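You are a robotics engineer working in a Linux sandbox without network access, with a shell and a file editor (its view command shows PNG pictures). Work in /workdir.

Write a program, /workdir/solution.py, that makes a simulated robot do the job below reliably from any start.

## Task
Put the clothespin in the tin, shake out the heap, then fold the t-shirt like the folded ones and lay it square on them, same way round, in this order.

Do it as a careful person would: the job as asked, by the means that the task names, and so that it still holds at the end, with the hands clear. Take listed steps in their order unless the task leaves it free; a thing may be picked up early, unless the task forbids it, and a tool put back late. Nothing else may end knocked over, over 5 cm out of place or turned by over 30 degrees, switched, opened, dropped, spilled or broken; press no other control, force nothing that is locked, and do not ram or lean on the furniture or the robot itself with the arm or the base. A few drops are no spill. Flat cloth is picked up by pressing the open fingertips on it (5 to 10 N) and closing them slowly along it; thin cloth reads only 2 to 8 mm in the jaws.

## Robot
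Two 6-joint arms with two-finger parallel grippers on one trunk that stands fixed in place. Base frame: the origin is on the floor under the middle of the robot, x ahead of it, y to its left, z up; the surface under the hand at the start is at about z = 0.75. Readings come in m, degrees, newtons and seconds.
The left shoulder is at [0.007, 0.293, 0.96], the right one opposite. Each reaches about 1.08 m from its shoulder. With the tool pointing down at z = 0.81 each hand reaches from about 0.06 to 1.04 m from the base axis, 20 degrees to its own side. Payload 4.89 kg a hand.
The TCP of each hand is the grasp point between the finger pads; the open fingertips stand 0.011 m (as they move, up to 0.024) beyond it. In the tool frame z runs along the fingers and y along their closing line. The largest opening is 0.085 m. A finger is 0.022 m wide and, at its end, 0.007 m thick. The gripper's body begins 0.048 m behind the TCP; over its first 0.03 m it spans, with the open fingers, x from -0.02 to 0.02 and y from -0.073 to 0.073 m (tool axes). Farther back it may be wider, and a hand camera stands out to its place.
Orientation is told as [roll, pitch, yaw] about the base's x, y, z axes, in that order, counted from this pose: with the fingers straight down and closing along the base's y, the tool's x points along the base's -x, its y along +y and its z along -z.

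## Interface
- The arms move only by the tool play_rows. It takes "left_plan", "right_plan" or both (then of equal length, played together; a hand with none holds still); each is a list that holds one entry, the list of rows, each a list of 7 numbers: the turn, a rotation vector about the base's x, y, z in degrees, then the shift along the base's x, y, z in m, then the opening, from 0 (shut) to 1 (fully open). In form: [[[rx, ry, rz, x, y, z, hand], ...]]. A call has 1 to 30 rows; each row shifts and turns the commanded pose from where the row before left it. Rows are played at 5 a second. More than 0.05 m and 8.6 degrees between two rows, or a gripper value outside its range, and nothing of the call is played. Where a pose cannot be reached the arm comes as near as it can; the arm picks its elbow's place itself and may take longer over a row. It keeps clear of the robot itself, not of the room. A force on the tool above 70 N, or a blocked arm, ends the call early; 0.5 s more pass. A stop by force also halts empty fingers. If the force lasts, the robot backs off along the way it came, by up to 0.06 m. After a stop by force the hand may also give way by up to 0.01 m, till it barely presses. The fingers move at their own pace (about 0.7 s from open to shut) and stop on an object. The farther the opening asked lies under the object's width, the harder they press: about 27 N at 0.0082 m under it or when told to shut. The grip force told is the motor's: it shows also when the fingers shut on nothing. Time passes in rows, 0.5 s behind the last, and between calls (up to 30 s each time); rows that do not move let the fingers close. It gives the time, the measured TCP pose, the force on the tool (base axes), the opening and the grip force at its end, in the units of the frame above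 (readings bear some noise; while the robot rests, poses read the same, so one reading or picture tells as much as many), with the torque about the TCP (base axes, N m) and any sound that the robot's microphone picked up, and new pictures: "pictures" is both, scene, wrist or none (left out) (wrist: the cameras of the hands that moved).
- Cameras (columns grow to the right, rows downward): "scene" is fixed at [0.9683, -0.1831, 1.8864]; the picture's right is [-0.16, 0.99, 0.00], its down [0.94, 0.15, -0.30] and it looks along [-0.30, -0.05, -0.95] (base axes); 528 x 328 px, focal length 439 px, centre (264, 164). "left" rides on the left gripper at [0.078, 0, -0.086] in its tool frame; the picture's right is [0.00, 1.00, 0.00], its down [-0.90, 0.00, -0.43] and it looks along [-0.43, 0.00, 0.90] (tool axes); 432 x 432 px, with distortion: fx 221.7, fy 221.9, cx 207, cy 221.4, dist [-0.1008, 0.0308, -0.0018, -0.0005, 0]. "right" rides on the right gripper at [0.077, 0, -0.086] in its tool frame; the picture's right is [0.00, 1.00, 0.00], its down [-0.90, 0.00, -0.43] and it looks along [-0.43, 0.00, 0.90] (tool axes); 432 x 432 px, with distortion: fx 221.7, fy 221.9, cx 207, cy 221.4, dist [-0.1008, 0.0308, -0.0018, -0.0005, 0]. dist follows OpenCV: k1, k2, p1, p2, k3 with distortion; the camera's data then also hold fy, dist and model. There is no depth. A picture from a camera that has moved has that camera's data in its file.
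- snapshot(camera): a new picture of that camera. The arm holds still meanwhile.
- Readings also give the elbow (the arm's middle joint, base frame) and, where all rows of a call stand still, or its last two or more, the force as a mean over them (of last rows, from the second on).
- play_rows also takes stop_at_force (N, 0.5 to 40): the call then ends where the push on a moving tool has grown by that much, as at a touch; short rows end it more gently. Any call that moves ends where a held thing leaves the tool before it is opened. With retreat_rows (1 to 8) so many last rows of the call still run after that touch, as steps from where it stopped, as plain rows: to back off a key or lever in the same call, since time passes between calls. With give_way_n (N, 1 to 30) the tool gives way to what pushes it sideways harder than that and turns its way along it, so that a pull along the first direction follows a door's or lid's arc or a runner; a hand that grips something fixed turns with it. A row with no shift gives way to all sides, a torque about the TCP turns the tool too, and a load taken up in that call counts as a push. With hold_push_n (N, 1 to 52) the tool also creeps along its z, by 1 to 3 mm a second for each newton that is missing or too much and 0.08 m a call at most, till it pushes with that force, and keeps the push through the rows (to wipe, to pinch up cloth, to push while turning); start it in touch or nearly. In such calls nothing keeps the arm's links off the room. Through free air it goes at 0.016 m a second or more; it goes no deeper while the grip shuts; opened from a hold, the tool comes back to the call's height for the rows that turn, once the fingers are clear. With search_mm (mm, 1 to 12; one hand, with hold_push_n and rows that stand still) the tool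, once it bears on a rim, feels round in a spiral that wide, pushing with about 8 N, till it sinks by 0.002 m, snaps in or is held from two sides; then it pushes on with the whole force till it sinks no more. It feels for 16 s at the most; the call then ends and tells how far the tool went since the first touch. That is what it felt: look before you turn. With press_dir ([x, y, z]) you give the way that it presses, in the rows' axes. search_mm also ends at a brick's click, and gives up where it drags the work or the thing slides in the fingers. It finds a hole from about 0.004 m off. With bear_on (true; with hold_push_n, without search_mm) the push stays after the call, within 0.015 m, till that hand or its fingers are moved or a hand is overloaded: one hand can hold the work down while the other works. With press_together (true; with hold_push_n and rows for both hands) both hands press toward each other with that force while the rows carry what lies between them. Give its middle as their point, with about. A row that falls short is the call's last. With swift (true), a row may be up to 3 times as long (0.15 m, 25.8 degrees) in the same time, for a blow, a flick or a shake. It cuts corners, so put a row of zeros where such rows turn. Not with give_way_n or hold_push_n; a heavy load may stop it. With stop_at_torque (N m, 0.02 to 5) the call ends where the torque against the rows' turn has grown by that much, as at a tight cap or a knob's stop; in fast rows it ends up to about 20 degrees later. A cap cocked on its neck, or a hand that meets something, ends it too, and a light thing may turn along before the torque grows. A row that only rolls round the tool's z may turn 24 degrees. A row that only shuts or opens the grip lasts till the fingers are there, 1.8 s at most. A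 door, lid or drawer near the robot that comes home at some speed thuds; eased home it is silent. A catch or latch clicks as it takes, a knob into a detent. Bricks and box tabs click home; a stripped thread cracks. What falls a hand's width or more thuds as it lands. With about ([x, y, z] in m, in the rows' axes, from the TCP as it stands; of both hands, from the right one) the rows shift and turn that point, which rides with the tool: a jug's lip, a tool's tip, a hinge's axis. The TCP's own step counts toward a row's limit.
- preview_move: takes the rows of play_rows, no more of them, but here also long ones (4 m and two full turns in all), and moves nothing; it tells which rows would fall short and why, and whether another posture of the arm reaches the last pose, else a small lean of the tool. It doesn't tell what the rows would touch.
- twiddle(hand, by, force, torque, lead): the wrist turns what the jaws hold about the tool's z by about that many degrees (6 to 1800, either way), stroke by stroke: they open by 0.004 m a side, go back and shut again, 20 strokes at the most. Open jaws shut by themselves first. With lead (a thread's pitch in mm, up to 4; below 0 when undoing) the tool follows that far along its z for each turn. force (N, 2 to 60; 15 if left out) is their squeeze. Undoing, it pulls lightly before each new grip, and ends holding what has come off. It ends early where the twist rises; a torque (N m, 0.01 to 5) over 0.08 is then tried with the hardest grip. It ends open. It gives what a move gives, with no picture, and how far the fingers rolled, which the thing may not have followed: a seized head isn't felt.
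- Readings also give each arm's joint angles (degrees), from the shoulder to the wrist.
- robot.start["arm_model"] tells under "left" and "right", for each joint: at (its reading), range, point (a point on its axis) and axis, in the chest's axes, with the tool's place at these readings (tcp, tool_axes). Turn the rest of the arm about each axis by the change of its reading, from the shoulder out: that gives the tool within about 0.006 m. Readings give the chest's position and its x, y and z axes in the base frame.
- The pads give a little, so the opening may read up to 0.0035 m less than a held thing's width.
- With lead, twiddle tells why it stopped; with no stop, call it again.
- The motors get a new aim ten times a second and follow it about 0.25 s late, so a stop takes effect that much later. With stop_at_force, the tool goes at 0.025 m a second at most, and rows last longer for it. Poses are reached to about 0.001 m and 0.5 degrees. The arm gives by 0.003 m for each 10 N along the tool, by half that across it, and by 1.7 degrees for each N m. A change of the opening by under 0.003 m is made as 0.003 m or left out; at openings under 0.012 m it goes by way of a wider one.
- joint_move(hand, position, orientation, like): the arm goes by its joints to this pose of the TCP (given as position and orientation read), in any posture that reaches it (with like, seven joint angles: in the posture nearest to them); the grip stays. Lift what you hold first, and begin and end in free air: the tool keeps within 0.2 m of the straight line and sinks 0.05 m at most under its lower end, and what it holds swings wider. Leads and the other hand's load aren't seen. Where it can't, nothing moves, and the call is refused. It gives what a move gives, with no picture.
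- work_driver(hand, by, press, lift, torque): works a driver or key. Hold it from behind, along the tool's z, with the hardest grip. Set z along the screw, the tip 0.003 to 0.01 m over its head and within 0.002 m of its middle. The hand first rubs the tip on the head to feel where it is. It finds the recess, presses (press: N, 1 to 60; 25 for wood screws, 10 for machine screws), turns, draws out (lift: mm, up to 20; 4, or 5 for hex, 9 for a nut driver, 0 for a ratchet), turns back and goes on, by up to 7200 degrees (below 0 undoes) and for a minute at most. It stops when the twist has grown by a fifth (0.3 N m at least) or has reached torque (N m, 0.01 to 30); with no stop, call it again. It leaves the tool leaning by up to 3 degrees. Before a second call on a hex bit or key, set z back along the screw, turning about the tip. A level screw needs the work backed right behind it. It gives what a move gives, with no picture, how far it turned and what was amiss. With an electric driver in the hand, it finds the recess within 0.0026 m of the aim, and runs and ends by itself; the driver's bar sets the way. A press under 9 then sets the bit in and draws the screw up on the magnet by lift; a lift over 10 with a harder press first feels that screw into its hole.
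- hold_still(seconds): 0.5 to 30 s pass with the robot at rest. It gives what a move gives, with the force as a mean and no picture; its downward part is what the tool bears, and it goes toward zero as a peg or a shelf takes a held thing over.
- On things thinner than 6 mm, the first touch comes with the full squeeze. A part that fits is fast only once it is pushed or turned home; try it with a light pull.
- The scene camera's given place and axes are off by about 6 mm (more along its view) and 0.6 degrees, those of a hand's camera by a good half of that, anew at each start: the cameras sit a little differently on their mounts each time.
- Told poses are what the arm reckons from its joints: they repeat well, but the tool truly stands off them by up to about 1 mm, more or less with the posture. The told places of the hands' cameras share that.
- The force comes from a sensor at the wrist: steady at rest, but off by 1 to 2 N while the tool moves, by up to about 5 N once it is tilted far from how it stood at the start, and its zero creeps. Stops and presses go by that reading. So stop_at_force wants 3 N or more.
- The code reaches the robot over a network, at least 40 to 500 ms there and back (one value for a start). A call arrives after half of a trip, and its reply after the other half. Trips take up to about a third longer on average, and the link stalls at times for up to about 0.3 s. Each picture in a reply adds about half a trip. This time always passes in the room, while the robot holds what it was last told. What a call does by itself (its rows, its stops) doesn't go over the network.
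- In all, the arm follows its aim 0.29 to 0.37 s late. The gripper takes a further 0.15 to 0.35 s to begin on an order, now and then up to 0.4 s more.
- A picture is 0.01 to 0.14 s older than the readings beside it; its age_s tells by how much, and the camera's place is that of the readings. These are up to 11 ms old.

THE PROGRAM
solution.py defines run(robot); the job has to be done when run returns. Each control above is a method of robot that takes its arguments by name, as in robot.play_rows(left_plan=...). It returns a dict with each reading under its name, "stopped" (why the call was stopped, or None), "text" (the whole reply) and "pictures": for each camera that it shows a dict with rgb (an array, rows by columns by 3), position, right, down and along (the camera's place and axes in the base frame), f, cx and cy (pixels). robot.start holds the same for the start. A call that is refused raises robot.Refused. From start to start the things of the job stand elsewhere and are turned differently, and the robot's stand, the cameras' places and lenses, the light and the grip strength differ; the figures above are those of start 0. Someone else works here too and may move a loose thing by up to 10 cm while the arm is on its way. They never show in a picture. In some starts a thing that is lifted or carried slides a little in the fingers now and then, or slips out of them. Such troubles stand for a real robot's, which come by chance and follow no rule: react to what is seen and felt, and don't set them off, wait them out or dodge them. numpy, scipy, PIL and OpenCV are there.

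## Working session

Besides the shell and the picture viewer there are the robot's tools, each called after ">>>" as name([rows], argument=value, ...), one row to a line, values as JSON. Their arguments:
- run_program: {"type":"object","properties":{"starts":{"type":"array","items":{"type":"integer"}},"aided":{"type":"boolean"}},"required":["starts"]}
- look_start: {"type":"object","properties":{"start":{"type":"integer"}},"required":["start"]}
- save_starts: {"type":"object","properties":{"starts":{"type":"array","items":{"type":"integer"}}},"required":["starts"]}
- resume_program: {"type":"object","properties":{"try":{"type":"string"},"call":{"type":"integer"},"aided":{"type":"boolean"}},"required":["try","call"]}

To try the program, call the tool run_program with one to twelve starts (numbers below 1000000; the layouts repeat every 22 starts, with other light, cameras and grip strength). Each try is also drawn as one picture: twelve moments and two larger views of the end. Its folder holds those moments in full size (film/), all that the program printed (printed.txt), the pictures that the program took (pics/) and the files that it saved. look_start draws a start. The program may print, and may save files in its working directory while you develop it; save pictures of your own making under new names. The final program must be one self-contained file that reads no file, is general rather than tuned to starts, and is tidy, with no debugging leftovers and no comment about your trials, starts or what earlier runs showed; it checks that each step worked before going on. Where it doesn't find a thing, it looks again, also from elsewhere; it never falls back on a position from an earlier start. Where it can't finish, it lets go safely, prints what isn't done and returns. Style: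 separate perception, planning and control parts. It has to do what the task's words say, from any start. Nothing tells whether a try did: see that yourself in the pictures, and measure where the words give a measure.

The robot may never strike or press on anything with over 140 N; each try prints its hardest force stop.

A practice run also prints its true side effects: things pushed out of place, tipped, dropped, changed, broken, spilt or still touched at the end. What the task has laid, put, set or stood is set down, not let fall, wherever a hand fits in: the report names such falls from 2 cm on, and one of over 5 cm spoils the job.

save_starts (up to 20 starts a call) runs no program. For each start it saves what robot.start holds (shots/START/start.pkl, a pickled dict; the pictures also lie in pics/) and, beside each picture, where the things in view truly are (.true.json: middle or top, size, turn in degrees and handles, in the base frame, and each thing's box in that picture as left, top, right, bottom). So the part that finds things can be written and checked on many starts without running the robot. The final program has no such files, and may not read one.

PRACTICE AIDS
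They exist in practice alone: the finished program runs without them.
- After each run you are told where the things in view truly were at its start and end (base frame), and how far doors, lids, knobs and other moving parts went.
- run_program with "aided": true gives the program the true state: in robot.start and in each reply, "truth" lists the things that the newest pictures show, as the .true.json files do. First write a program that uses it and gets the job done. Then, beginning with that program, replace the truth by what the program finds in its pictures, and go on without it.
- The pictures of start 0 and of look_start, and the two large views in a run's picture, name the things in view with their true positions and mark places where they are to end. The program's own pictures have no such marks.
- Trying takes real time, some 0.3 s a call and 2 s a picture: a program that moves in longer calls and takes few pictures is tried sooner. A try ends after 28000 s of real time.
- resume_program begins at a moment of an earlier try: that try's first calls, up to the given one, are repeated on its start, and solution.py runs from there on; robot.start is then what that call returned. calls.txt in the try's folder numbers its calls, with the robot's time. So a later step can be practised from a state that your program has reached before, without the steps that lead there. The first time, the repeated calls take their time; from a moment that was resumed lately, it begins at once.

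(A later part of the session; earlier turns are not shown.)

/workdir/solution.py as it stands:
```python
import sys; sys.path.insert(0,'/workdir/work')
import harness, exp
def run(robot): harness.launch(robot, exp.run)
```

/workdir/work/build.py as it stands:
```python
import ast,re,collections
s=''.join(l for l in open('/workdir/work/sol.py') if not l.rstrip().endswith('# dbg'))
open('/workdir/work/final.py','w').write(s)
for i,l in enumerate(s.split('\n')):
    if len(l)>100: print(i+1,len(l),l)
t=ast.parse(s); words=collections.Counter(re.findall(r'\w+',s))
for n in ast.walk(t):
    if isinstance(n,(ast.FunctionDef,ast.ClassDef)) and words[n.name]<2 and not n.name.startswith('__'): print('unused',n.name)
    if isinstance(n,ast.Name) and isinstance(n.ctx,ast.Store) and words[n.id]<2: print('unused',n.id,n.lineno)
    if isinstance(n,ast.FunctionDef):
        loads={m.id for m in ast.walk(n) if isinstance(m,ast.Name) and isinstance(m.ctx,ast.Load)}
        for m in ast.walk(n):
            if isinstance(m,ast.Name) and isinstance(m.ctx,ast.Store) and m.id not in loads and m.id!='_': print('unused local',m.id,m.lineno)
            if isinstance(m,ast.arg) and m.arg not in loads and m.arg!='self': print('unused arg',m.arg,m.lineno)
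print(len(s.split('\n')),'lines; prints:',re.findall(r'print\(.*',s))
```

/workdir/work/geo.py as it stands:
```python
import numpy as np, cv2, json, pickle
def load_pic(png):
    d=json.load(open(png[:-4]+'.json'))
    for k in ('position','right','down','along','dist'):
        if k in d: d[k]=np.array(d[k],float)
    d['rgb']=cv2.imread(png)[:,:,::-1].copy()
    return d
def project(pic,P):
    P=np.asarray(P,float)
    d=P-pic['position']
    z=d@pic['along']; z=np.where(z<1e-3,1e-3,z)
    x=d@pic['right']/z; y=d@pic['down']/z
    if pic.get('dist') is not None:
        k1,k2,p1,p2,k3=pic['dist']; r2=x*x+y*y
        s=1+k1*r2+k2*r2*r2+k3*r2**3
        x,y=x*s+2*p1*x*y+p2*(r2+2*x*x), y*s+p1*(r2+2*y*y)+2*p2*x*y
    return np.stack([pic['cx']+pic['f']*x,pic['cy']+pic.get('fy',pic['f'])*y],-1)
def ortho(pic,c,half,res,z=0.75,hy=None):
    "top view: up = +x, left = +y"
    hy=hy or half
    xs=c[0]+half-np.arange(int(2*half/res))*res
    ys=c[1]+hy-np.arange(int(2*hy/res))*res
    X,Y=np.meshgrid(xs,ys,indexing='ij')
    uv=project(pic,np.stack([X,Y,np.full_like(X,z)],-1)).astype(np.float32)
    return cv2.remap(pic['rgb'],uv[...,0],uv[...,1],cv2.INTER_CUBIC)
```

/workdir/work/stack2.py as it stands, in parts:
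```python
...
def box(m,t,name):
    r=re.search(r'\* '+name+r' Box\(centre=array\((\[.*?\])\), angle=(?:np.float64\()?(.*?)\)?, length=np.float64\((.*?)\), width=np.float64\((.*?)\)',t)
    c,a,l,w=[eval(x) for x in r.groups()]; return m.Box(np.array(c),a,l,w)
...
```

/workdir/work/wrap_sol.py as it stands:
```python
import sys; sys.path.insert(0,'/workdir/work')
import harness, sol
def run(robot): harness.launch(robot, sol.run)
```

```bash
cd /workdir; sed -n '/def first_in_reach/,/def follow/p' work/sol.py; python3 work/build.py; cp work/wrap_sol.py solution.py; cp work/sol.py work/sol_v12.py
```

```text
    def first_in_reach(self, plans):
        """The moves of the first plan in reach, else of one that misses by little, else None."""
        least, nearest = 0.013, None
        for moves in plans:
            if any(distance(move.touch[:3], bar[:3]) < 0.01 and distance(move.touch, bar) < 8
                   for move in moves.values() for bar in self.barred):
                continue
            hovers = hover_poses(moves)
            routes = {hand: [move.touch, move.shut, *move.carry, *move.leave[-2:]]
                      for hand, move in moves.items()}
            count = max(map(len, routes.values()))
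            shortfall = self.shortfall({hand: [rest_pose(hand), hovers[hand],
                                               *routes.get(hand, [hovers[hand]] * count)]
                                        for hand in SIDE})
            if shortfall < least and not self.way_to(hovers):
                shortfall += 0.01
            if not shortfall:
                return moves
            if shortfall < least:
                least, nearest = shortfall, moves
        return nearest

    def follow(self, routes, step=0.045, turn=8.0, **options):
unused run
1708 lines; prints: ['print(view, points):', 'print(view, points) is not None', 'print(view, points), False', 'print(f"Not done: {name} ({trouble}).")', 'print(f"Not done: {shirt}.")']
```

>>> run_program(starts=[358,360,361,363,364,365,366,368,371,372,374,375])

```text
start 358: the program ran to its end; ended at 305 s after 172 calls; force stops 0; side effects: none; picture: runs/072_start358/film.png
truly, at the start (base frame, m): clothespin middle [0.55, -0.242, 0.758], turned 107.0 degrees; peg tin top [0.755, -0.545, 0.754], turned -92.0 degrees; blue t-shirt middle [0.538, 0.208, 0.782], its own corners (two of the hem, then the upper outer ends) [[0.546, 0.13, 0.751], [0.534, 0.201, 0.751], [0.634, 0.263, 0.751], [0.463, 0.15, 0.751]], the middle of its top edge [0.556, 0.293, 0.755], 21% lying open; sponge middle [0.72, 0.25, 0.766]; pencil middle [0.8, 0.16, 0.754], turned -2.0 degrees; folded t-shirt middle [0.557, -0.611, 0.781], turned -83.0 degrees; tin middle [0.755, -0.545, 0.767], turned -92.0 degrees; rose stem middle [0.83, 0.105, 0.752], turned 2.0 degrees; folded t-shirt middle [0.559, -0.616, 0.76], turned -86.0 degrees; rose stem middle [0.83, 0.07, 0.752], turned 0.0 degrees; paper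 offcut middle [0.851, 0.233, 0.75], its own corners [[0.831, 0.24, 0.75], [0.847, 0.203, 0.75], [0.85, 0.202, 0.75], [0.87, 0.258, 0.75]], 100% lying open
truly, at the end (base frame, m): clothespin middle [0.754, -0.548, 0.762], turned 89.0 degrees; peg tin top [0.755, -0.545, 0.754], turned -92.0 degrees; blue t-shirt middle [0.549, -0.603, 0.806], its own corners (two of the hem, then the upper outer ends) [[0.61, -0.549, 0.801], [0.604, -0.629, 0.8], [0.583, -0.6, 0.797], [0.579, -0.567, 0.809]], the middle of its top edge [0.676, -0.595, 0.784], 30% lying open; folded t-shirt middle [0.554, -0.597, 0.781], turned -82.0 degrees; folded t-shirt middle [0.556, -0.594, 0.76], turned -84.0 degrees; sponge middle [0.72, 0.25, 0.766]; tin middle [0.755, -0.545, 0.767], turned -92.0 degrees

start 360: the program ran to its end; ended at 328 s after 195 calls; force stops 0; side effects: none; picture: runs/072_start360/film.png
truly, at the start (base frame, m): clothespin middle [0.524, -0.11, 0.758], turned 43.0 degrees; peg tin top [0.754, -0.453, 0.754], turned -90.0 degrees; blue t-shirt middle [0.508, 0.245, 0.782], its own corners (two of the hem, then the upper outer ends) [[0.511, 0.166, 0.751], [0.504, 0.238, 0.751], [0.607, 0.293, 0.751], [0.43, 0.191, 0.751]], the middle of its top edge [0.532, 0.328, 0.755], 21% lying open; sponge middle [0.72, 0.35, 0.766]; pencil middle [0.8, 0.26, 0.754], turned -2.0 degrees; folded t-shirt middle [0.552, -0.513, 0.781], turned -83.0 degrees; paper offcut middle [0.851, 0.333, 0.75], its own corners [[0.831, 0.34, 0.75], [0.847, 0.303, 0.75], [0.85, 0.302, 0.75], [0.87, 0.358, 0.75]], 100% lying open; rose stem middle [0.83, 0.205, 0.752], turned 2.0 degrees; folded t-shirt middle [0.554, -0.517, 0.76], turned -85.0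 degrees; rose stem middle [0.83, 0.17, 0.752], turned 0.0 degrees
truly, at the end (base frame, m): clothespin middle [0.755, -0.454, 0.762], turned 90.0 degrees; peg tin top [0.754, -0.453, 0.754], turned -90.0 degrees; blue t-shirt middle [0.547, -0.516, 0.807], its own corners (two of the hem, then the upper outer ends) [[0.622, -0.46, 0.8], [0.621, -0.537, 0.812], [0.557, -0.594, 0.802], [0.577, -0.477, 0.807]], the middle of its top edge [0.655, -0.501, 0.793], 28% lying open; folded t-shirt middle [0.552, -0.513, 0.781], turned -83.0 degrees; folded t-shirt middle [0.554, -0.517, 0.76], turned -85.0 degrees; sponge middle [0.72, 0.35, 0.766]; tin middle [0.754, -0.453, 0.767], turned -90.0 degrees; pencil middle [0.8, 0.26, 0.754], turned -2.0 degrees

start 361: the program ran to its end; ended at 249 s after 173 calls; force stops 0; side effects: none; picture: runs/072_start361/film.png
truly, at the start (base frame, m): clothespin middle [0.488, 0.305, 0.758], turned 102.0 degrees; peg tin top [0.711, 0.053, 0.754], turned -91.0 degrees; blue t-shirt middle [0.479, 0.763, 0.782], its own corners (two of the hem, then the upper outer ends) [[0.478, 0.683, 0.751], [0.475, 0.756, 0.751], [0.581, 0.805, 0.751], [0.399, 0.713, 0.751]], the middle of its top edge [0.507, 0.845, 0.755], 20% lying open; folded t-shirt middle [0.506, -0.065, 0.781], turned -85.0 degrees; folded t-shirt middle [0.508, -0.071, 0.76], turned -87.0 degrees; tin middle [0.711, 0.053, 0.767], turned -91.0 degrees; wide three-petal cone middle [0.882, 0.046, 0.768], its own corners [[0.847, 0.08, 0.766], [0.855, 0.007, 0.759], [0.873, 0.007, 0.78], [0.908, 0.052, 0.753]], 49% lying open; narrow three-petal cone middle [0.879, -0.036, 0.777], its own corners [[0.853, -0.007, 0.752], [0.867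, -0.074, 0.752], [0.904, -0.064, 0.752], [0.91, -0.009, 0.751]], 67% lying open
truly, at the end (base frame, m): clothespin middle [0.708, 0.047, 0.762], turned 90.0 degrees; peg tin top [0.711, 0.053, 0.754], turned -91.0 degrees; blue t-shirt middle [0.506, -0.059, 0.806], its own corners (two of the hem, then the upper outer ends) [[0.568, -0.026, 0.798], [0.551, -0.099, 0.805], [0.527, -0.08, 0.799], [0.523, -0.016, 0.809]], the middle of its top edge [0.626, -0.054, 0.78], 29% lying open; folded t-shirt middle [0.506, -0.065, 0.781], turned -85.0 degrees; folded t-shirt middle [0.508, -0.071, 0.76], turned -87.0 degrees

start 363: the program ran to its end; ended at 245 s after 172 calls; force stops 0; side effects: none; picture: runs/072_start363/film.png
truly, at the start (base frame, m): clothespin middle [0.766, -0.137, 0.758], turned -111.0 degrees; peg tin top [0.962, -0.431, 0.754], turned -93.0 degrees; blue t-shirt middle [0.713, 0.232, 0.782], its own corners (two of the hem, then the upper outer ends) [[0.738, 0.157, 0.751], [0.711, 0.225, 0.751], [0.796, 0.305, 0.751], [0.653, 0.16, 0.751]], the middle of its top edge [0.714, 0.319, 0.755], 21% lying open; folded t-shirt middle [0.748, -0.482, 0.781], turned -85.0 degrees; folded t-shirt middle [0.75, -0.488, 0.76], turned -88.0 degrees; sponge middle [0.92, 0.35, 0.766]; tin middle [0.962, -0.431, 0.767], turned -93.0 degrees
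truly, at the end (base frame, m): clothespin middle [0.961, -0.429, 0.762], turned -93.0 degrees; peg tin top [0.962, -0.431, 0.754], turned -93.0 degrees; blue t-shirt middle [0.735, -0.474, 0.806], its own corners (two of the hem, then the upper outer ends) [[0.797, -0.449, 0.813], [0.795, -0.508, 0.8], [0.765, -0.554, 0.8], [0.741, -0.43, 0.813]], the middle of its top edge [0.854, -0.461, 0.79], 32% lying open; folded t-shirt middle [0.74, -0.472, 0.781], turned -86.0 degrees; folded t-shirt middle [0.743, -0.472, 0.76], turned -87.0 degrees

start 364: the program ran to its end; ended at 260 s after 172 calls; force stops 0; side effects: none; picture: runs/072_start364/film.png
truly, at the start (base frame, m): clothespin middle [0.508, -0.189, 0.758], turned 140.0 degrees; peg tin top [0.711, -0.501, 0.754], turned -93.0 degrees; blue t-shirt middle [0.457, 0.254, 0.782], its own corners (two of the hem, then the upper outer ends) [[0.448, 0.176, 0.751], [0.453, 0.248, 0.751], [0.563, 0.286, 0.751], [0.372, 0.214, 0.751]], the middle of its top edge [0.494, 0.333, 0.755], 21% lying open; sponge middle [0.67, 0.3, 0.766]; pencil middle [0.75, 0.21, 0.754], turned -2.0 degrees; rose stem middle [0.78, 0.155, 0.752], turned 2.0 degrees; paper offcut middle [0.801, 0.283, 0.75], its own corners [[0.781, 0.29, 0.75], [0.797, 0.253, 0.75], [0.8, 0.252, 0.75], [0.82, 0.308, 0.75]], 100% lying open; rose stem middle [0.78, 0.12, 0.752], turned 0.0 degrees; folded t-shirt middle [0.506, -0.544, 0.781], turned -87.0 degrees; tin middle [0.711, -0.501, 0.767], turned -93.0 degrees; folded t-shirt middle [0.507, -0.551, 0.76], turned -89.0 degrees
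truly, at the end (base frame, m): clothespin middle [0.713, -0.505, 0.762], turned 86.0 degrees; peg tin top [0.711, -0.501, 0.754], turned -93.0 degrees; blue t-shirt middle [0.491, -0.539, 0.806], its own corners (two of the hem, then the upper outer ends) [[0.558, -0.486, 0.801], [0.548, -0.56, 0.798], [0.506, -0.612, 0.801], [0.543, -0.528, 0.803]], the middle of its top edge [0.615, -0.542, 0.79], 30% lying open; folded t-shirt middle [0.498, -0.535, 0.781], turned -88.0 degrees; folded t-shirt middle [0.5, -0.538, 0.76], turned -89.0 degrees; sponge middle [0.67, 0.3, 0.766]; tin middle [0.711, -0.501, 0.767], turned -93.0 degrees; pencil middle [0.75, 0.21, 0.754], turned -2.0 degrees

start 365: the program ran to its end; ended at 250 s after 172 calls; force stops 0; side effects: none; picture: runs/072_start365/film.png
truly, at the start (base frame, m): clothespin middle [0.629, -0.221, 0.758], turned -104.0 degrees; peg tin top [0.815, -0.473, 0.754], turned -81.0 degrees; blue t-shirt middle [0.592, 0.205, 0.782], its own corners (two of the hem, then the upper outer ends) [[0.595, 0.126, 0.751], [0.588, 0.198, 0.751], [0.691, 0.252, 0.751], [0.514, 0.152, 0.751]], the middle of its top edge [0.616, 0.288, 0.755], 21% lying open; folded t-shirt middle [0.601, -0.563, 0.781], turned -83.0 degrees; sponge middle [0.77, 0.3, 0.766]; folded t-shirt middle [0.603, -0.567, 0.76], turned -86.0 degrees; tin middle [0.815, -0.473, 0.767], turned -81.0 degrees
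truly, at the end (base frame, m): clothespin middle [0.819, -0.473, 0.762], turned -80.0 degrees; peg tin top [0.815, -0.473, 0.754], turned -81.0 degrees; blue t-shirt middle [0.585, -0.551, 0.806], its own corners (two of the hem, then the upper outer ends) [[0.658, -0.489, 0.796], [0.668, -0.568, 0.804], [0.595, -0.557, 0.806], [0.575, -0.51, 0.799]], the middle of its top edge [0.691, -0.528, 0.793], 28% lying open; folded t-shirt middle [0.592, -0.549, 0.781], turned -84.0 degrees; folded t-shirt middle [0.595, -0.548, 0.76], turned -85.0 degrees; sponge middle [0.77, 0.3, 0.766]; tin middle [0.815, -0.473, 0.767], turned -81.0 degrees

start 366: the program ran to its end; ended at 269 s after 172 calls; force stops 0; side effects: none; picture: runs/072_start366/film.png
truly, at the start (base frame, m): clothespin middle [0.43, -0.148, 0.758], turned -93.0 degrees; peg tin top [0.658, -0.435, 0.754], turned -87.0 degrees; blue t-shirt middle [0.4, 0.307, 0.782], its own corners (two of the hem, then the upper outer ends) [[0.41, 0.229, 0.751], [0.396, 0.3, 0.751], [0.494, 0.364, 0.751], [0.327, 0.247, 0.751]], the middle of its top edge [0.416, 0.392, 0.755], 21% lying open; sponge middle [0.62, 0.35, 0.766]; pencil middle [0.7, 0.26, 0.754], turned -2.0 degrees; rose stem middle [0.73, 0.205, 0.752], turned 2.0 degrees; paper offcut middle [0.751, 0.333, 0.75], its own corners [[0.731, 0.34, 0.75], [0.747, 0.303, 0.75], [0.75, 0.302, 0.75], [0.77, 0.358, 0.75]], 100% lying open; folded t-shirt middle [0.454, -0.475, 0.781], turned -87.0 degrees; tin middle [0.658, -0.435, 0.767], turned -87.0 degrees; rose stem middle [0.73, 0.17, 0.752], turned 0.0 degrees; folded t-shirt middle [0.455, -0.482, 0.76], turned -90.0 degrees; paper offcut middle [0.856, 0.312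, 0.75], its own corners [[0.827, 0.301, 0.75], [0.829, 0.298, 0.75], [0.87, 0.296, 0.75], [0.873, 0.339, 0.75]], 100% lying open; wide three-petal cone middle [0.832, -0.404, 0.768], its own corners [[0.797, -0.37, 0.766], [0.804, -0.443, 0.759], [0.823, -0.443, 0.78], [0.858, -0.398, 0.753]], 49% lying open
truly, at the end (base frame, m): clothespin middle [0.663, -0.439, 0.762], turned -86.0 degrees; peg tin top [0.658, -0.435, 0.754], turned -87.0 degrees; blue t-shirt middle [0.442, -0.475, 0.806], its own corners (two of the hem, then the upper outer ends) [[0.526, -0.44, 0.8], [0.517, -0.514, 0.799], [0.464, -0.506, 0.807], [0.434, -0.454, 0.8]], the middle of its top edge [0.562, -0.466, 0.792], 28% lying open; folded t-shirt middle [0.449, -0.467, 0.781], turned -87.0 degrees; sponge middle [0.62, 0.35, 0.766]; folded t-shirt middle [0.451, -0.469, 0.76], turned -89.0 degrees; tin middle [0.658, -0.435, 0.767], turned -87.0 degrees; pencil middle [0.7, 0.26, 0.754], turned -2.0 degrees; paper offcut middle [0.751, 0.333, 0.75], its own corners [[0.731, 0.34, 0.75], [0.747, 0.303, 0.75], [0.75, 0.302, 0.75], [0.77, 0.358, 0.75]], 100% lying open; wide three-petal cone middle [0.832, -0.404, 0.768], its own corners [[0.797, -0.37, 0.766], [0.804, -0.443, 0.759], [0.823, -0.443, 0.78], [0.858, -0.398, 0.753]], 49% lying open; rose stem middle [0.73, 0.205, 0.752], turned 2.0 degrees; narrow three-petal cone middle [0.829, -0.486, 0.777], its own corners [[0.803, -0.457, 0.752], [0.817, -0.524, 0.752], [0.854, -0.514, 0.752], [0.859, -0.459, 0.751]], 67% lying open; rose stem middle [0.73, 0.17, 0.752], turned 0.0 degrees
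truly, parts that move: glue gun trigger slides from 0 (shut) to 12 (open) mm: -0 at the start, -0 to -0 on the way, -0 at the end

start 368: the program ran to its end; ended at 223 s after 158 calls; force stops 0; side effects: none; picture: runs/072_start368/film.png
truly, at the start (base frame, m): clothespin middle [0.671, -0.03, 0.758], turned -22.0 degrees; peg tin top [0.857, -0.326, 0.754], turned -89.0 degrees; blue t-shirt middle [0.598, 0.355, 0.782], its own corners (two of the hem, then the upper outer ends) [[0.6, 0.276, 0.751], [0.594, 0.349, 0.751], [0.698, 0.402, 0.751], [0.519, 0.302, 0.751]], the middle of its top edge [0.623, 0.438, 0.755], 21% lying open; sponge middle [0.82, 0.45, 0.766]; pencil middle [0.9, 0.36, 0.754], turned -2.0 degrees; rose stem middle [0.93, 0.305, 0.752], turned 2.0 degrees; paper offcut middle [0.951, 0.433, 0.75], its own corners [[0.931, 0.441, 0.75], [0.947, 0.403, 0.75], [0.95, 0.402, 0.75], [0.97, 0.458, 0.75]], 100% lying open; rose stem middle [0.93, 0.27, 0.752], turned 0.0 degrees; folded t-shirt middle [0.644, -0.341, 0.781], turned -87.0 degrees; folded t-shirt middle [0.645, -0.348, 0.76], turned -89.0 degrees
truly, at the end (base frame, m): clothespin middle [0.858, -0.327, 0.762], turned -90.0 degrees; peg tin top [0.857, -0.326, 0.754], turned -89.0 degrees; blue t-shirt middle [0.637, -0.34, 0.806], its own corners (two of the hem, then the upper outer ends) [[0.701, -0.305, 0.798], [0.703, -0.395, 0.801], [0.647, -0.43, 0.798], [0.661, -0.297, 0.803]], the middle of its top edge [0.759, -0.336, 0.791], 30% lying open; folded t-shirt middle [0.644, -0.341, 0.781], turned -87.0 degrees; folded t-shirt middle [0.645, -0.348, 0.76], turned -89.0 degrees; sponge middle [0.82, 0.45, 0.766]
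truly, parts that move: glue gun trigger slides from 0 (shut) to 12 (open) mm: -0 at the start, -0 to -0 on the way, -0 at the end

start 371: the program ran to its end; ended at 213 s after 161 calls; force stops 0; side effects: none; picture: runs/072_start371/film.png
truly, at the start (base frame, m): clothespin middle [0.52, -0.049, 0.758], turned -2.0 degrees; peg tin top [0.757, -0.349, 0.754], turned -95.0 degrees; blue t-shirt middle [0.52, 0.316, 0.782], its own corners (two of the hem, then the upper outer ends) [[0.542, 0.239, 0.751], [0.518, 0.308, 0.751], [0.606, 0.386, 0.751], [0.457, 0.245, 0.751]], the middle of its top edge [0.524, 0.403, 0.755], 21% lying open; sponge middle [0.72, 0.45, 0.766]; pencil middle [0.8, 0.36, 0.754], turned -2.0 degrees; rose stem middle [0.83, 0.305, 0.752], turned 2.0 degrees; rose stem middle [0.83, 0.27, 0.752], turned 0.0 degrees; paper offcut middle [0.851, 0.433, 0.75], its own corners [[0.831, 0.44, 0.75], [0.847, 0.403, 0.75], [0.85, 0.402, 0.75], [0.87, 0.458, 0.75]], 100% lying open; folded t-shirt middle [0.546, -0.368, 0.781], turned -92.0 degrees; folded t-shirt middle [0.545, -0.379, 0.76], turned -94.0 degrees; paper square middle [0.92, 0.16, 0.751], its own corners [[0.867, 0.206, 0.75], [0.874, 0.107, 0.751], [0.973, 0.113, 0.75], [0.966, 0.213, 0.751]], 100% lying open; paper offcut middle [0.957, 0.412, 0.75], its own corners [[0.927, 0.401, 0.75], [0.929, 0.398, 0.75], [0.97, 0.396, 0.75], [0.973, 0.439, 0.75]], 100% lying open
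truly, at the end (base frame, m): clothespin middle [0.757, -0.356, 0.762], turned 85.0 degrees; peg tin top [0.757, -0.349, 0.754], turned -95.0 degrees; blue t-shirt middle [0.539, -0.368, 0.805], its own corners (two of the hem, then the upper outer ends) [[0.587, -0.337, 0.8], [0.581, -0.397, 0.8], [0.571, -0.406, 0.806], [0.604, -0.357, 0.793]], the middle of its top edge [0.667, -0.376, 0.782], 32% lying open; folded t-shirt middle [0.546, -0.368, 0.781], turned -92.0 degrees; folded t-shirt middle [0.545, -0.379, 0.76], turned -94.0 degrees; sponge middle [0.72, 0.45, 0.766]; tin middle [0.757, -0.349, 0.767], turned -95.0 degrees; pencil middle [0.8, 0.36, 0.754], turned -2.0 degrees; rose stem middle [0.83, 0.305, 0.752], turned 2.0 degrees
truly, parts that move: glue gun trigger slides from 0 (shut) to 12 (open) mm: -0 at the start, -0 to -0 on the way, -0 at the end

start 372: the program ran to its end; ended at 280 s after 184 calls; force stops 0; side effects: none; picture: runs/072_start372/film.png
truly, at the start (base frame, m): clothespin middle [0.441, 0.399, 0.758], turned -19.0 degrees; peg tin top [0.664, 0.12, 0.754], turned -93.0 degrees; blue t-shirt middle [0.402, 0.773, 0.782], its own corners (two of the hem, then the upper outer ends) [[0.413, 0.695, 0.751], [0.399, 0.766, 0.751], [0.495, 0.831, 0.751], [0.33, 0.712, 0.751]], the middle of its top edge [0.417, 0.859, 0.755], 21% lying open; folded t-shirt middle [0.447, 0.009, 0.781], turned -83.0 degrees; folded t-shirt middle [0.449, 0.004, 0.76], turned -86.0 degrees; tin middle [0.664, 0.12, 0.767], turned -93.0 degrees; pencil middle [0.7, 0.76, 0.754], turned -2.0 degrees; rose stem middle [0.73, 0.67, 0.752], turned 0.0 degrees; sponge middle [0.62, 0.85, 0.766]; rose stem middle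 [0.73, 0.705, 0.752], turned 2.0 degrees; paper square middle [0.82, 0.56, 0.751], its own corners [[0.767, 0.606, 0.75], [0.774, 0.507, 0.751], [0.873, 0.513, 0.75], [0.867, 0.613, 0.751]], 100% lying open
truly, at the end (base frame, m): clothespin middle [0.667, 0.123, 0.762], turned -94.0 degrees; peg tin top [0.664, 0.12, 0.754], turned -93.0 degrees; blue t-shirt middle [0.442, 0.009, 0.806], its own corners (two of the hem, then the upper outer ends) [[0.515, 0.045, 0.813], [0.496, -0.018, 0.808], [0.439, 0.015, 0.797], [0.484, 0.029, 0.81]], the middle of its top edge [0.56, 0.002, 0.793], 30% lying open; tin middle [0.664, 0.12, 0.767], turned -93.0 degrees; glue bottle middle [0.88, -0.345, 0.827], turned -128.0 degrees
truly, parts that move: glue gun trigger slides from 0 (shut) to 12 (open) mm: -0 at the start, -0 to -0 on the way, -0 at the end

start 374: the program ran to its end; ended at 293 s after 189 calls; force stops 0; side effects: none; picture: runs/072_start374/film.png
truly, at the start (base frame, m): clothespin middle [0.696, -0.314, 0.758], turned -82.0 degrees; peg tin top [0.913, -0.587, 0.754], turned -97.0 degrees; blue t-shirt middle [0.653, 0.151, 0.782], its own corners (two of the hem, then the upper outer ends) [[0.658, 0.072, 0.751], [0.649, 0.144, 0.751], [0.751, 0.201, 0.751], [0.576, 0.095, 0.751]], the middle of its top edge [0.675, 0.235, 0.755], 20% lying open; folded t-shirt middle [0.696, -0.597, 0.781], turned -87.0 degrees; folded t-shirt middle [0.696, -0.605, 0.76], turned -90.0 degrees; sponge middle [0.87, 0.2, 0.766]; tin middle [0.913, -0.587, 0.767], turned -97.0 degrees
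truly, at the end (base frame, m): clothespin middle [0.908, -0.591, 0.762], turned -96.0 degrees; peg tin top [0.913, -0.587, 0.754], turned -97.0 degrees; blue t-shirt middle [0.679, -0.592, 0.807], its own corners (two of the hem, then the upper outer ends) [[0.74, -0.561, 0.798], [0.728, -0.621, 0.799], [0.719, -0.666, 0.801], [0.693, -0.542, 0.8]], the middle of its top edge [0.805, -0.593, 0.791], 30% lying open; folded t-shirt middle [0.69, -0.585, 0.781], turned -87.0 degrees; folded t-shirt middle [0.693, -0.582, 0.76], turned -87.0 degrees

start 375: the program ran to its end; ended at 774 s after 450 calls; force stops 0; side effects: tee pile was pushed out of place; stem was pushed out of place; picture: runs/072_start375/film.png
truly, at the start (base frame, m): clothespin middle [0.676, -0.416, 0.758], turned 114.0 degrees; peg tin top [0.867, -0.736, 0.754], turned -91.0 degrees; blue t-shirt middle [0.644, -0.066, 0.782], its own corners (two of the hem, then the upper outer ends) [[0.648, -0.145, 0.751], [0.64, -0.073, 0.751], [0.742, -0.017, 0.751], [0.567, -0.121, 0.751]], the middle of its top edge [0.667, 0.018, 0.755], 21% lying open; sponge middle [0.82, 0.05, 0.766]; folded t-shirt middle [0.66, -0.756, 0.781], turned -89.0 degrees; folded t-shirt middle [0.659, -0.765, 0.76], turned -92.0 degrees; pencil middle [0.9, -0.04, 0.754], turned -2.0 degrees
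truly, at the end (base frame, m): clothespin middle [0.873, -0.734, 0.762], turned 90.0 degrees; peg tin top [0.867, -0.736, 0.754], turned -91.0 degrees; blue t-shirt middle [0.654, -0.149, 0.765], its own corners (two of the hem, then the upper outer ends) [[0.721, -0.121, 0.755], [0.737, -0.221, 0.765], [0.629, -0.182, 0.761], [0.649, -0.115, 0.755]], the middle of its top edge [0.783, -0.148, 0.752], 29% lying open; paper square middle [0.677, -0.255, 0.75], its own corners [[0.728, -0.206, 0.75], [0.628, -0.204, 0.75], [0.626, -0.304, 0.75], [0.726, -0.306, 0.751]], 100% lying open; pencil middle [0.9, -0.04, 0.754], turned -2.0 degrees; sponge middle [0.82, 0.05, 0.766]; rose stem middle [0.931, -0.115, 0.752], turned 8.0 degrees; rose stem middle [0.93, -0.095, 0.752], turned 2.0 degrees; folded t-shirt middle [0.645, -0.404, 0.781], turned -86.0 degrees; folded t-shirt middle [0.646, -0.404, 0.76], turned -87.0 degrees; paper offcut middle [0.951, 0.033, 0.75], its own corners [[0.931, 0.04, 0.75], [0.947, 0.003, 0.75], [0.95, 0.002, 0.75], [0.97, 0.058, 0.75]], 100% lying open
```

```bash
cd /workdir; python3 work/judge.py 072; grep "\*" runs/072_start375/log.txt | sed 's/np.float64//g' | cut -c1-190; grep -h "draw<pinch<transfer" runs/072*/log.txt | grep -o " o0.0[0-9]*" | tr -d '\n'; python3 work/contact.py 072 | head -8 | cut -c1-200
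```

```text
072_start358 172 calls | 0.227 x 0.186 fill 0.972 out 0.005 turn -3.1 misfit 0.012 pile 0.226 x 0.189 | 0.227 x 0.186 fill 0.976 out 0.005 turn -8.3  
072_start360 195 calls | 0.211 x 0.176 fill 0.975 out 0.008 turn 6.1 misfit 0.018 pile 0.222 x 0.187  
072_start361 173 calls | 0.210 x 0.176 fill 0.993 out 0.004 turn 0.3 misfit 0.017 pile 0.222 x 0.186  
072_start363 172 calls | 0.215 x 0.193 fill 0.995 out 0.006 turn -1.9 misfit 0.011 pile 0.225 x 0.188 | 0.216 x 0.195 fill 0.981 out 0.006 turn -6.9  
072_start364 172 calls | 0.218 x 0.190 fill 0.968 out 0.006 turn 3.2 misfit 0.015 pile 0.226 x 0.190 | 0.219 x 0.187 fill 0.978 out 0.005 turn -2.7  
072_start365 172 calls | 0.210 x 0.184 fill 0.976 out 0.004 turn 1.0 misfit 0.014 pile 0.226 x 0.190 | 0.211 x 0.186 fill 0.972 out 0.004 turn -4.3  
072_start366 172 calls | 0.214 x 0.174 fill 0.990 out 0.006 turn -0.4 misfit 0.015 pile 0.225 x 0.189 | 0.215 x 0.173 fill 0.994 out 0.006 turn -4.8  
072_start368 158 calls | 0.222 x 0.189 fill 0.981 out 0.005 turn 1.8 misfit 0.010 pile 0.227 x 0.190  
072_start371 161 calls | 0.236 x 0.195 fill 0.990 out 0.005 turn 1.7 misfit 0.009 pile 0.234 x 0.195  
072_start372 184 calls | 0.213 x 0.190 fill 0.982 out 0.008 turn 1.3 misfit 0.013 pile 0.226 x 0.190  
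072_start374 189 calls | 0.224 x 0.180 fill 0.989 out 0.003 turn -0.3 misfit 0.009 pile 0.227 x 0.190 | 0.224 x 0.181 fill 0.989 out 0.003 turn -4.8  
072_start375 450 calls | 0.192 x 0.171 fill 0.965 out 0.006 turn -91.0 misfit 0.432 pile 0.236 x 0.218  
  * pile Box(centre=array([ 0.661, -0.755]), angle=(1.9416447315778953), length=(0.2229489148917766), width=(0.1863778489904776)) 0.040594172902364334
  * area 0.028458 hem None
  * area 0.086364 hem Axes(origin=array([ 0.61 , -0.466]), angle=10)
  * body Box(centre=array([ 0.729, -0.444]), angle=(10.304847347859525), length=(0.2618882825252015), width=(0.3166271992276417)) 1.041522033359044 False
  * area 0.135963 hem Axes(origin=array([ 0.569, -0.46 ]), angle=26)
  * body Box(centre=array([ 0.754, -0.376]), angle=(23.87529303157175), length=(0.4170019553401092), width=(0.3186251946980744)) 1.0232989615181753 False
  * bulge 0.09535707293414547
  * bulge 0.052052601871548504
  * bulge 0.0033379499672799157
  * bulge 0.09332430862650662
  * bulge 0.0517610527244092
  * bulge 0.003129760236787668
  * strip Box(centre=array([ 0.757, -0.376]), angle=(22.821021602843924), length=(0.41990788514690924), width=(0.18415648138682902)) 0.9542504147528453
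  * trouble: the hands do not reach the cloth
  * strip Box(centre=array([ 0.756, -0.377]), angle=(22.674062852181017), length=(0.41843170568097277), width=(0.18438099455798163)) 0.9559842325797789
  * trouble: the hands do not reach the cloth
  * strip Box(centre=array([ 0.757, -0.377]), angle=(22.788876672064696), length=(0.4192360924677376), width=(0.1843742332345687)) 0.9558150696633069
  * trouble: the hands do not reach the cloth
  * strip Box(centre=array([ 0.757, -0.376]), angle=(22.674062852181024), length=(0.4197480869410922), width=(0.18438099455798165)) 0.9541490365904469
  * trouble: the hands do not reach the cloth
  * trouble: the hands do not reach the cloth
  * area 0.075528 hem None
  * area 0.055242 hem None
  * area 0.054261000000000004 hem None
  * area 0.064521 hem None
  * area 0.068427 hem None
  * area 0.071757 hem None
  * area 0.094554 hem Axes(origin=array([ 0.758, -0.59 ]), angle=104)
  * body Box(centre=array([ 0.72 , -0.431]), angle=(103.64297135737482), length=(0.33675169011310974), width=(0.2997720603579408)) 0.9366535187156714 False
  * area 0.056034 hem None
  * trouble: it does not work out
  * area 0.116199 hem Axes(origin=array([ 0.733, -0.604]), angle=102)
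  * body Box(centre=array([ 0.691, -0.42 ]), angle=(104.14816142635993), length=(0.3906076430947811), width=(0.31141507906881494)) 0.9552609306459457 False
  * area 0.078093 hem Axes(origin=array([ 0.717, -0.245]), angle=272)
  * body Box(centre=array([ 0.691, -0.356]), angle=(265.21396331514524), length=(0.27167971225252807), width=(0.30052290004882165)) 0.9564831578029459 False
  * area 0.132111 hem Axes(origin=array([ 0.883, -0.248]), angle=226)
  * body Box(centre=array([ 0.755, -0.394]), angle=(228.01268037387075), length=(0.4086257786575771), width=(0.30939922816435095)) 1.0449463487402357 False
  * area 0.13284 hem Axes(origin=array([ 0.911, -0.25 ]), angle=220)
  * body Box(centre=array([ 0.757, -0.389]), angle=(220.13548559638895), length=(0.4167995815605571), width=(0.3109357248015602)) 1.0250167673324857 False
  * bulge 0.0938861461619942
  * bulge 0.04825348292108683
  * bulge 0.010324118323792167
  * bulge 0.0956907804373664
  * bulge 0.043196789551942394
  * bulge 0.0020865747307718674
  * strip Box(centre=array([ 0.761, -0.392]), angle=(220.15013951296635), length=(0.4166985477596407), width=(0.18454107315033216)) 0.9695441068750751
  * packet Box(centre=array([ 0.889, -0.283]), angle=(39.696519623739384), length=(0.2143388318881505), width=(0.1926370394820575)) 0.9584254121315575 0.009323123150086404 0.6659373678633146
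  * pile Box(centre=array([ 0.663, -0.755]), angle=(1.5735867615722157), length=(0.2234382979071583), width=(0.18629435908562147))
  * packet Box(centre=array([ 0.673, -0.149]), angle=(1.818315983784122), length=(0.21572464242615155), width=(0.1906895670090466)) 0.9685573496481859 0.008344582511745479 1.1610773755256303
  * pile Box(centre=array([ 0.647, -0.388]), angle=(93.99898077878152), length=(0.21588904437693462), width=(0.2177701823219102))
  * trouble: there is no place where both hands reach the shirt and the pile
  * packet Box(centre=array([ 0.674, -0.149]), angle=(1.8086791001489322), length=(0.21562405848444405), width=(0.1922010381975151)) 0.9626918505659924 0.006374538291774879 1.065381005183129
  * pile Box(centre=array([ 0.647, -0.387]), angle=(93.71184867740601), length=(0.21629257576760047), width=(0.21748512759028255))
  * trouble: there is no place where both hands reach the shirt and the pile
  * packet Box(centre=array([ 0.674, -0.149]), angle=(1.8475935536107693), length=(0.21554917620270014), width=(0.19233432908172626)) 0.9593196421083823 0.006215079857167358 1.04794993785651
  * CAPPED
 o0.0072 o0.0081 o0.0078 o0.0081 o0.0084 o0.0084 o0.0072 o0.0081 o0.0076 o0.0092 o0.0084 o0.0077 o0.0080 o0.0124 o0.0065 o0.0087 o0.0076 o0.0076 o0.0085 o0.0101 o0.0076 o0.00850.004     (24, 7) 072 358 #160 draw<lay<transfer L [0.417, -0.449, 0.928] [23, -19, -101] F[0.0, 0.0, -1.4] o0.0467 R [0.461, -0.572, 0.928] [-25, 19, 99] F[0.1, 0.7, -0.2] o0.0476
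0.004     (24, 26) 072 365 #50 draw<pinch<open_out L [0.671, 0.251, 0.778] [0, 0, -95] F[-1.1, 0.0, 4.9] o0.0028 R [0.525, 0.156, 0.78] [0, 0, -60] F[-0.1, 0.4, 5.8] o0.0025
0.005     (26, 24) 072 366 #124 draw<lay<move_cloth L [0.247, -0.134, 0.892] [30, 0, -76] F[0.8, 0.6, -0.6] o0.0315 R [0.313, -0.25, 0.894] [-10, 4, 103] F[0.0, 0.1, 0.2] o0.0308
0.006     (23, 7) 072 364 #160 draw<lay<transfer L [0.373, -0.381, 0.928] [-23, 19, 74] F[0.9, 0.0, -1.1] o0.0472 R [0.407, -0.516, 0.93] [-20, -1, 98] F[0.5, 1.1, 1.2] o0.0469
```

View /workdir/work/o.png

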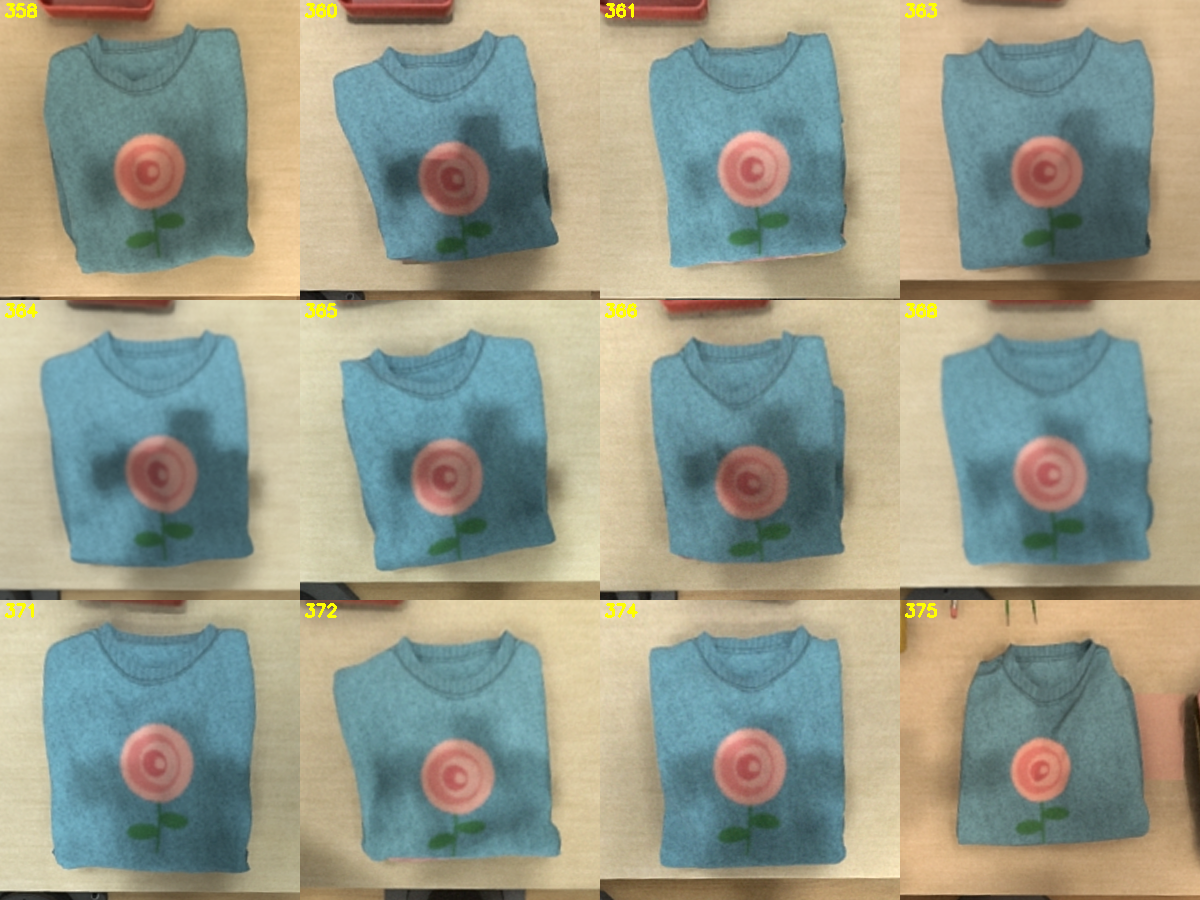

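```bash
cd /workdir; cat runs/072_start375/printed.txt | head -120; cat work/crossplan.py
```

```text
import sys,glob,re; sys.path.insert(0,'/workdir/work')
import numpy as np, sol, old, importlib
class Free:
    def room(s,p): return np.ones(np.shape(p)[:-1])
def desc(m,P):
    if not P: return 'NONE'.ljust(64)
    c=m.clearances(*(m.Postures(h,P[h].carry) for h in m.SIDE)).min()
    return ' '.join('%s y%4.0f l%2.0f e%2.0f'%(h[0],m.wrap(P[h].shut[3]-P[h].grip.heading),np.linalg.norm(P[h].shut[4:6]),np.linalg.norm(P[h].carry[-1][4:6])) for h in m.SIDE)+' c%.3f'%c
seen={}
for f in sorted(sum((glob.glob('/workdir/runs/%s*/log.txt'%a) for a in sys.argv[1:]),[])):
    m=re.search(r'\* strip Box\(centre=array\((\[.*?\])\), angle=np.float64\((.*?)\), length=np.float64\((.*?)\), width=np.float64\((.*?)\)',open(f).read())
    if m: seen[f.split('/')[-2]]=[eval(x) for x in m.groups()]
for k,(c,a,l,w) in sorted(seen.items(),key=lambda kv:int(kv[0][9:])%22):
    out=[]
    for m in (old,sol):
        b=m.Box(np.array(c),a,l,w); out.append(desc(m,next(m.plan_cross_fold(b.points(),b,0.241,Free()),None)))
    print('L%2d'%(int(k[9:])%22),k[9:],c,'%4.0f'%a,out[0],'|',out[1] if out[0][:-7]!=out[1][:-7] else 'same '+out[1][-7:])
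```

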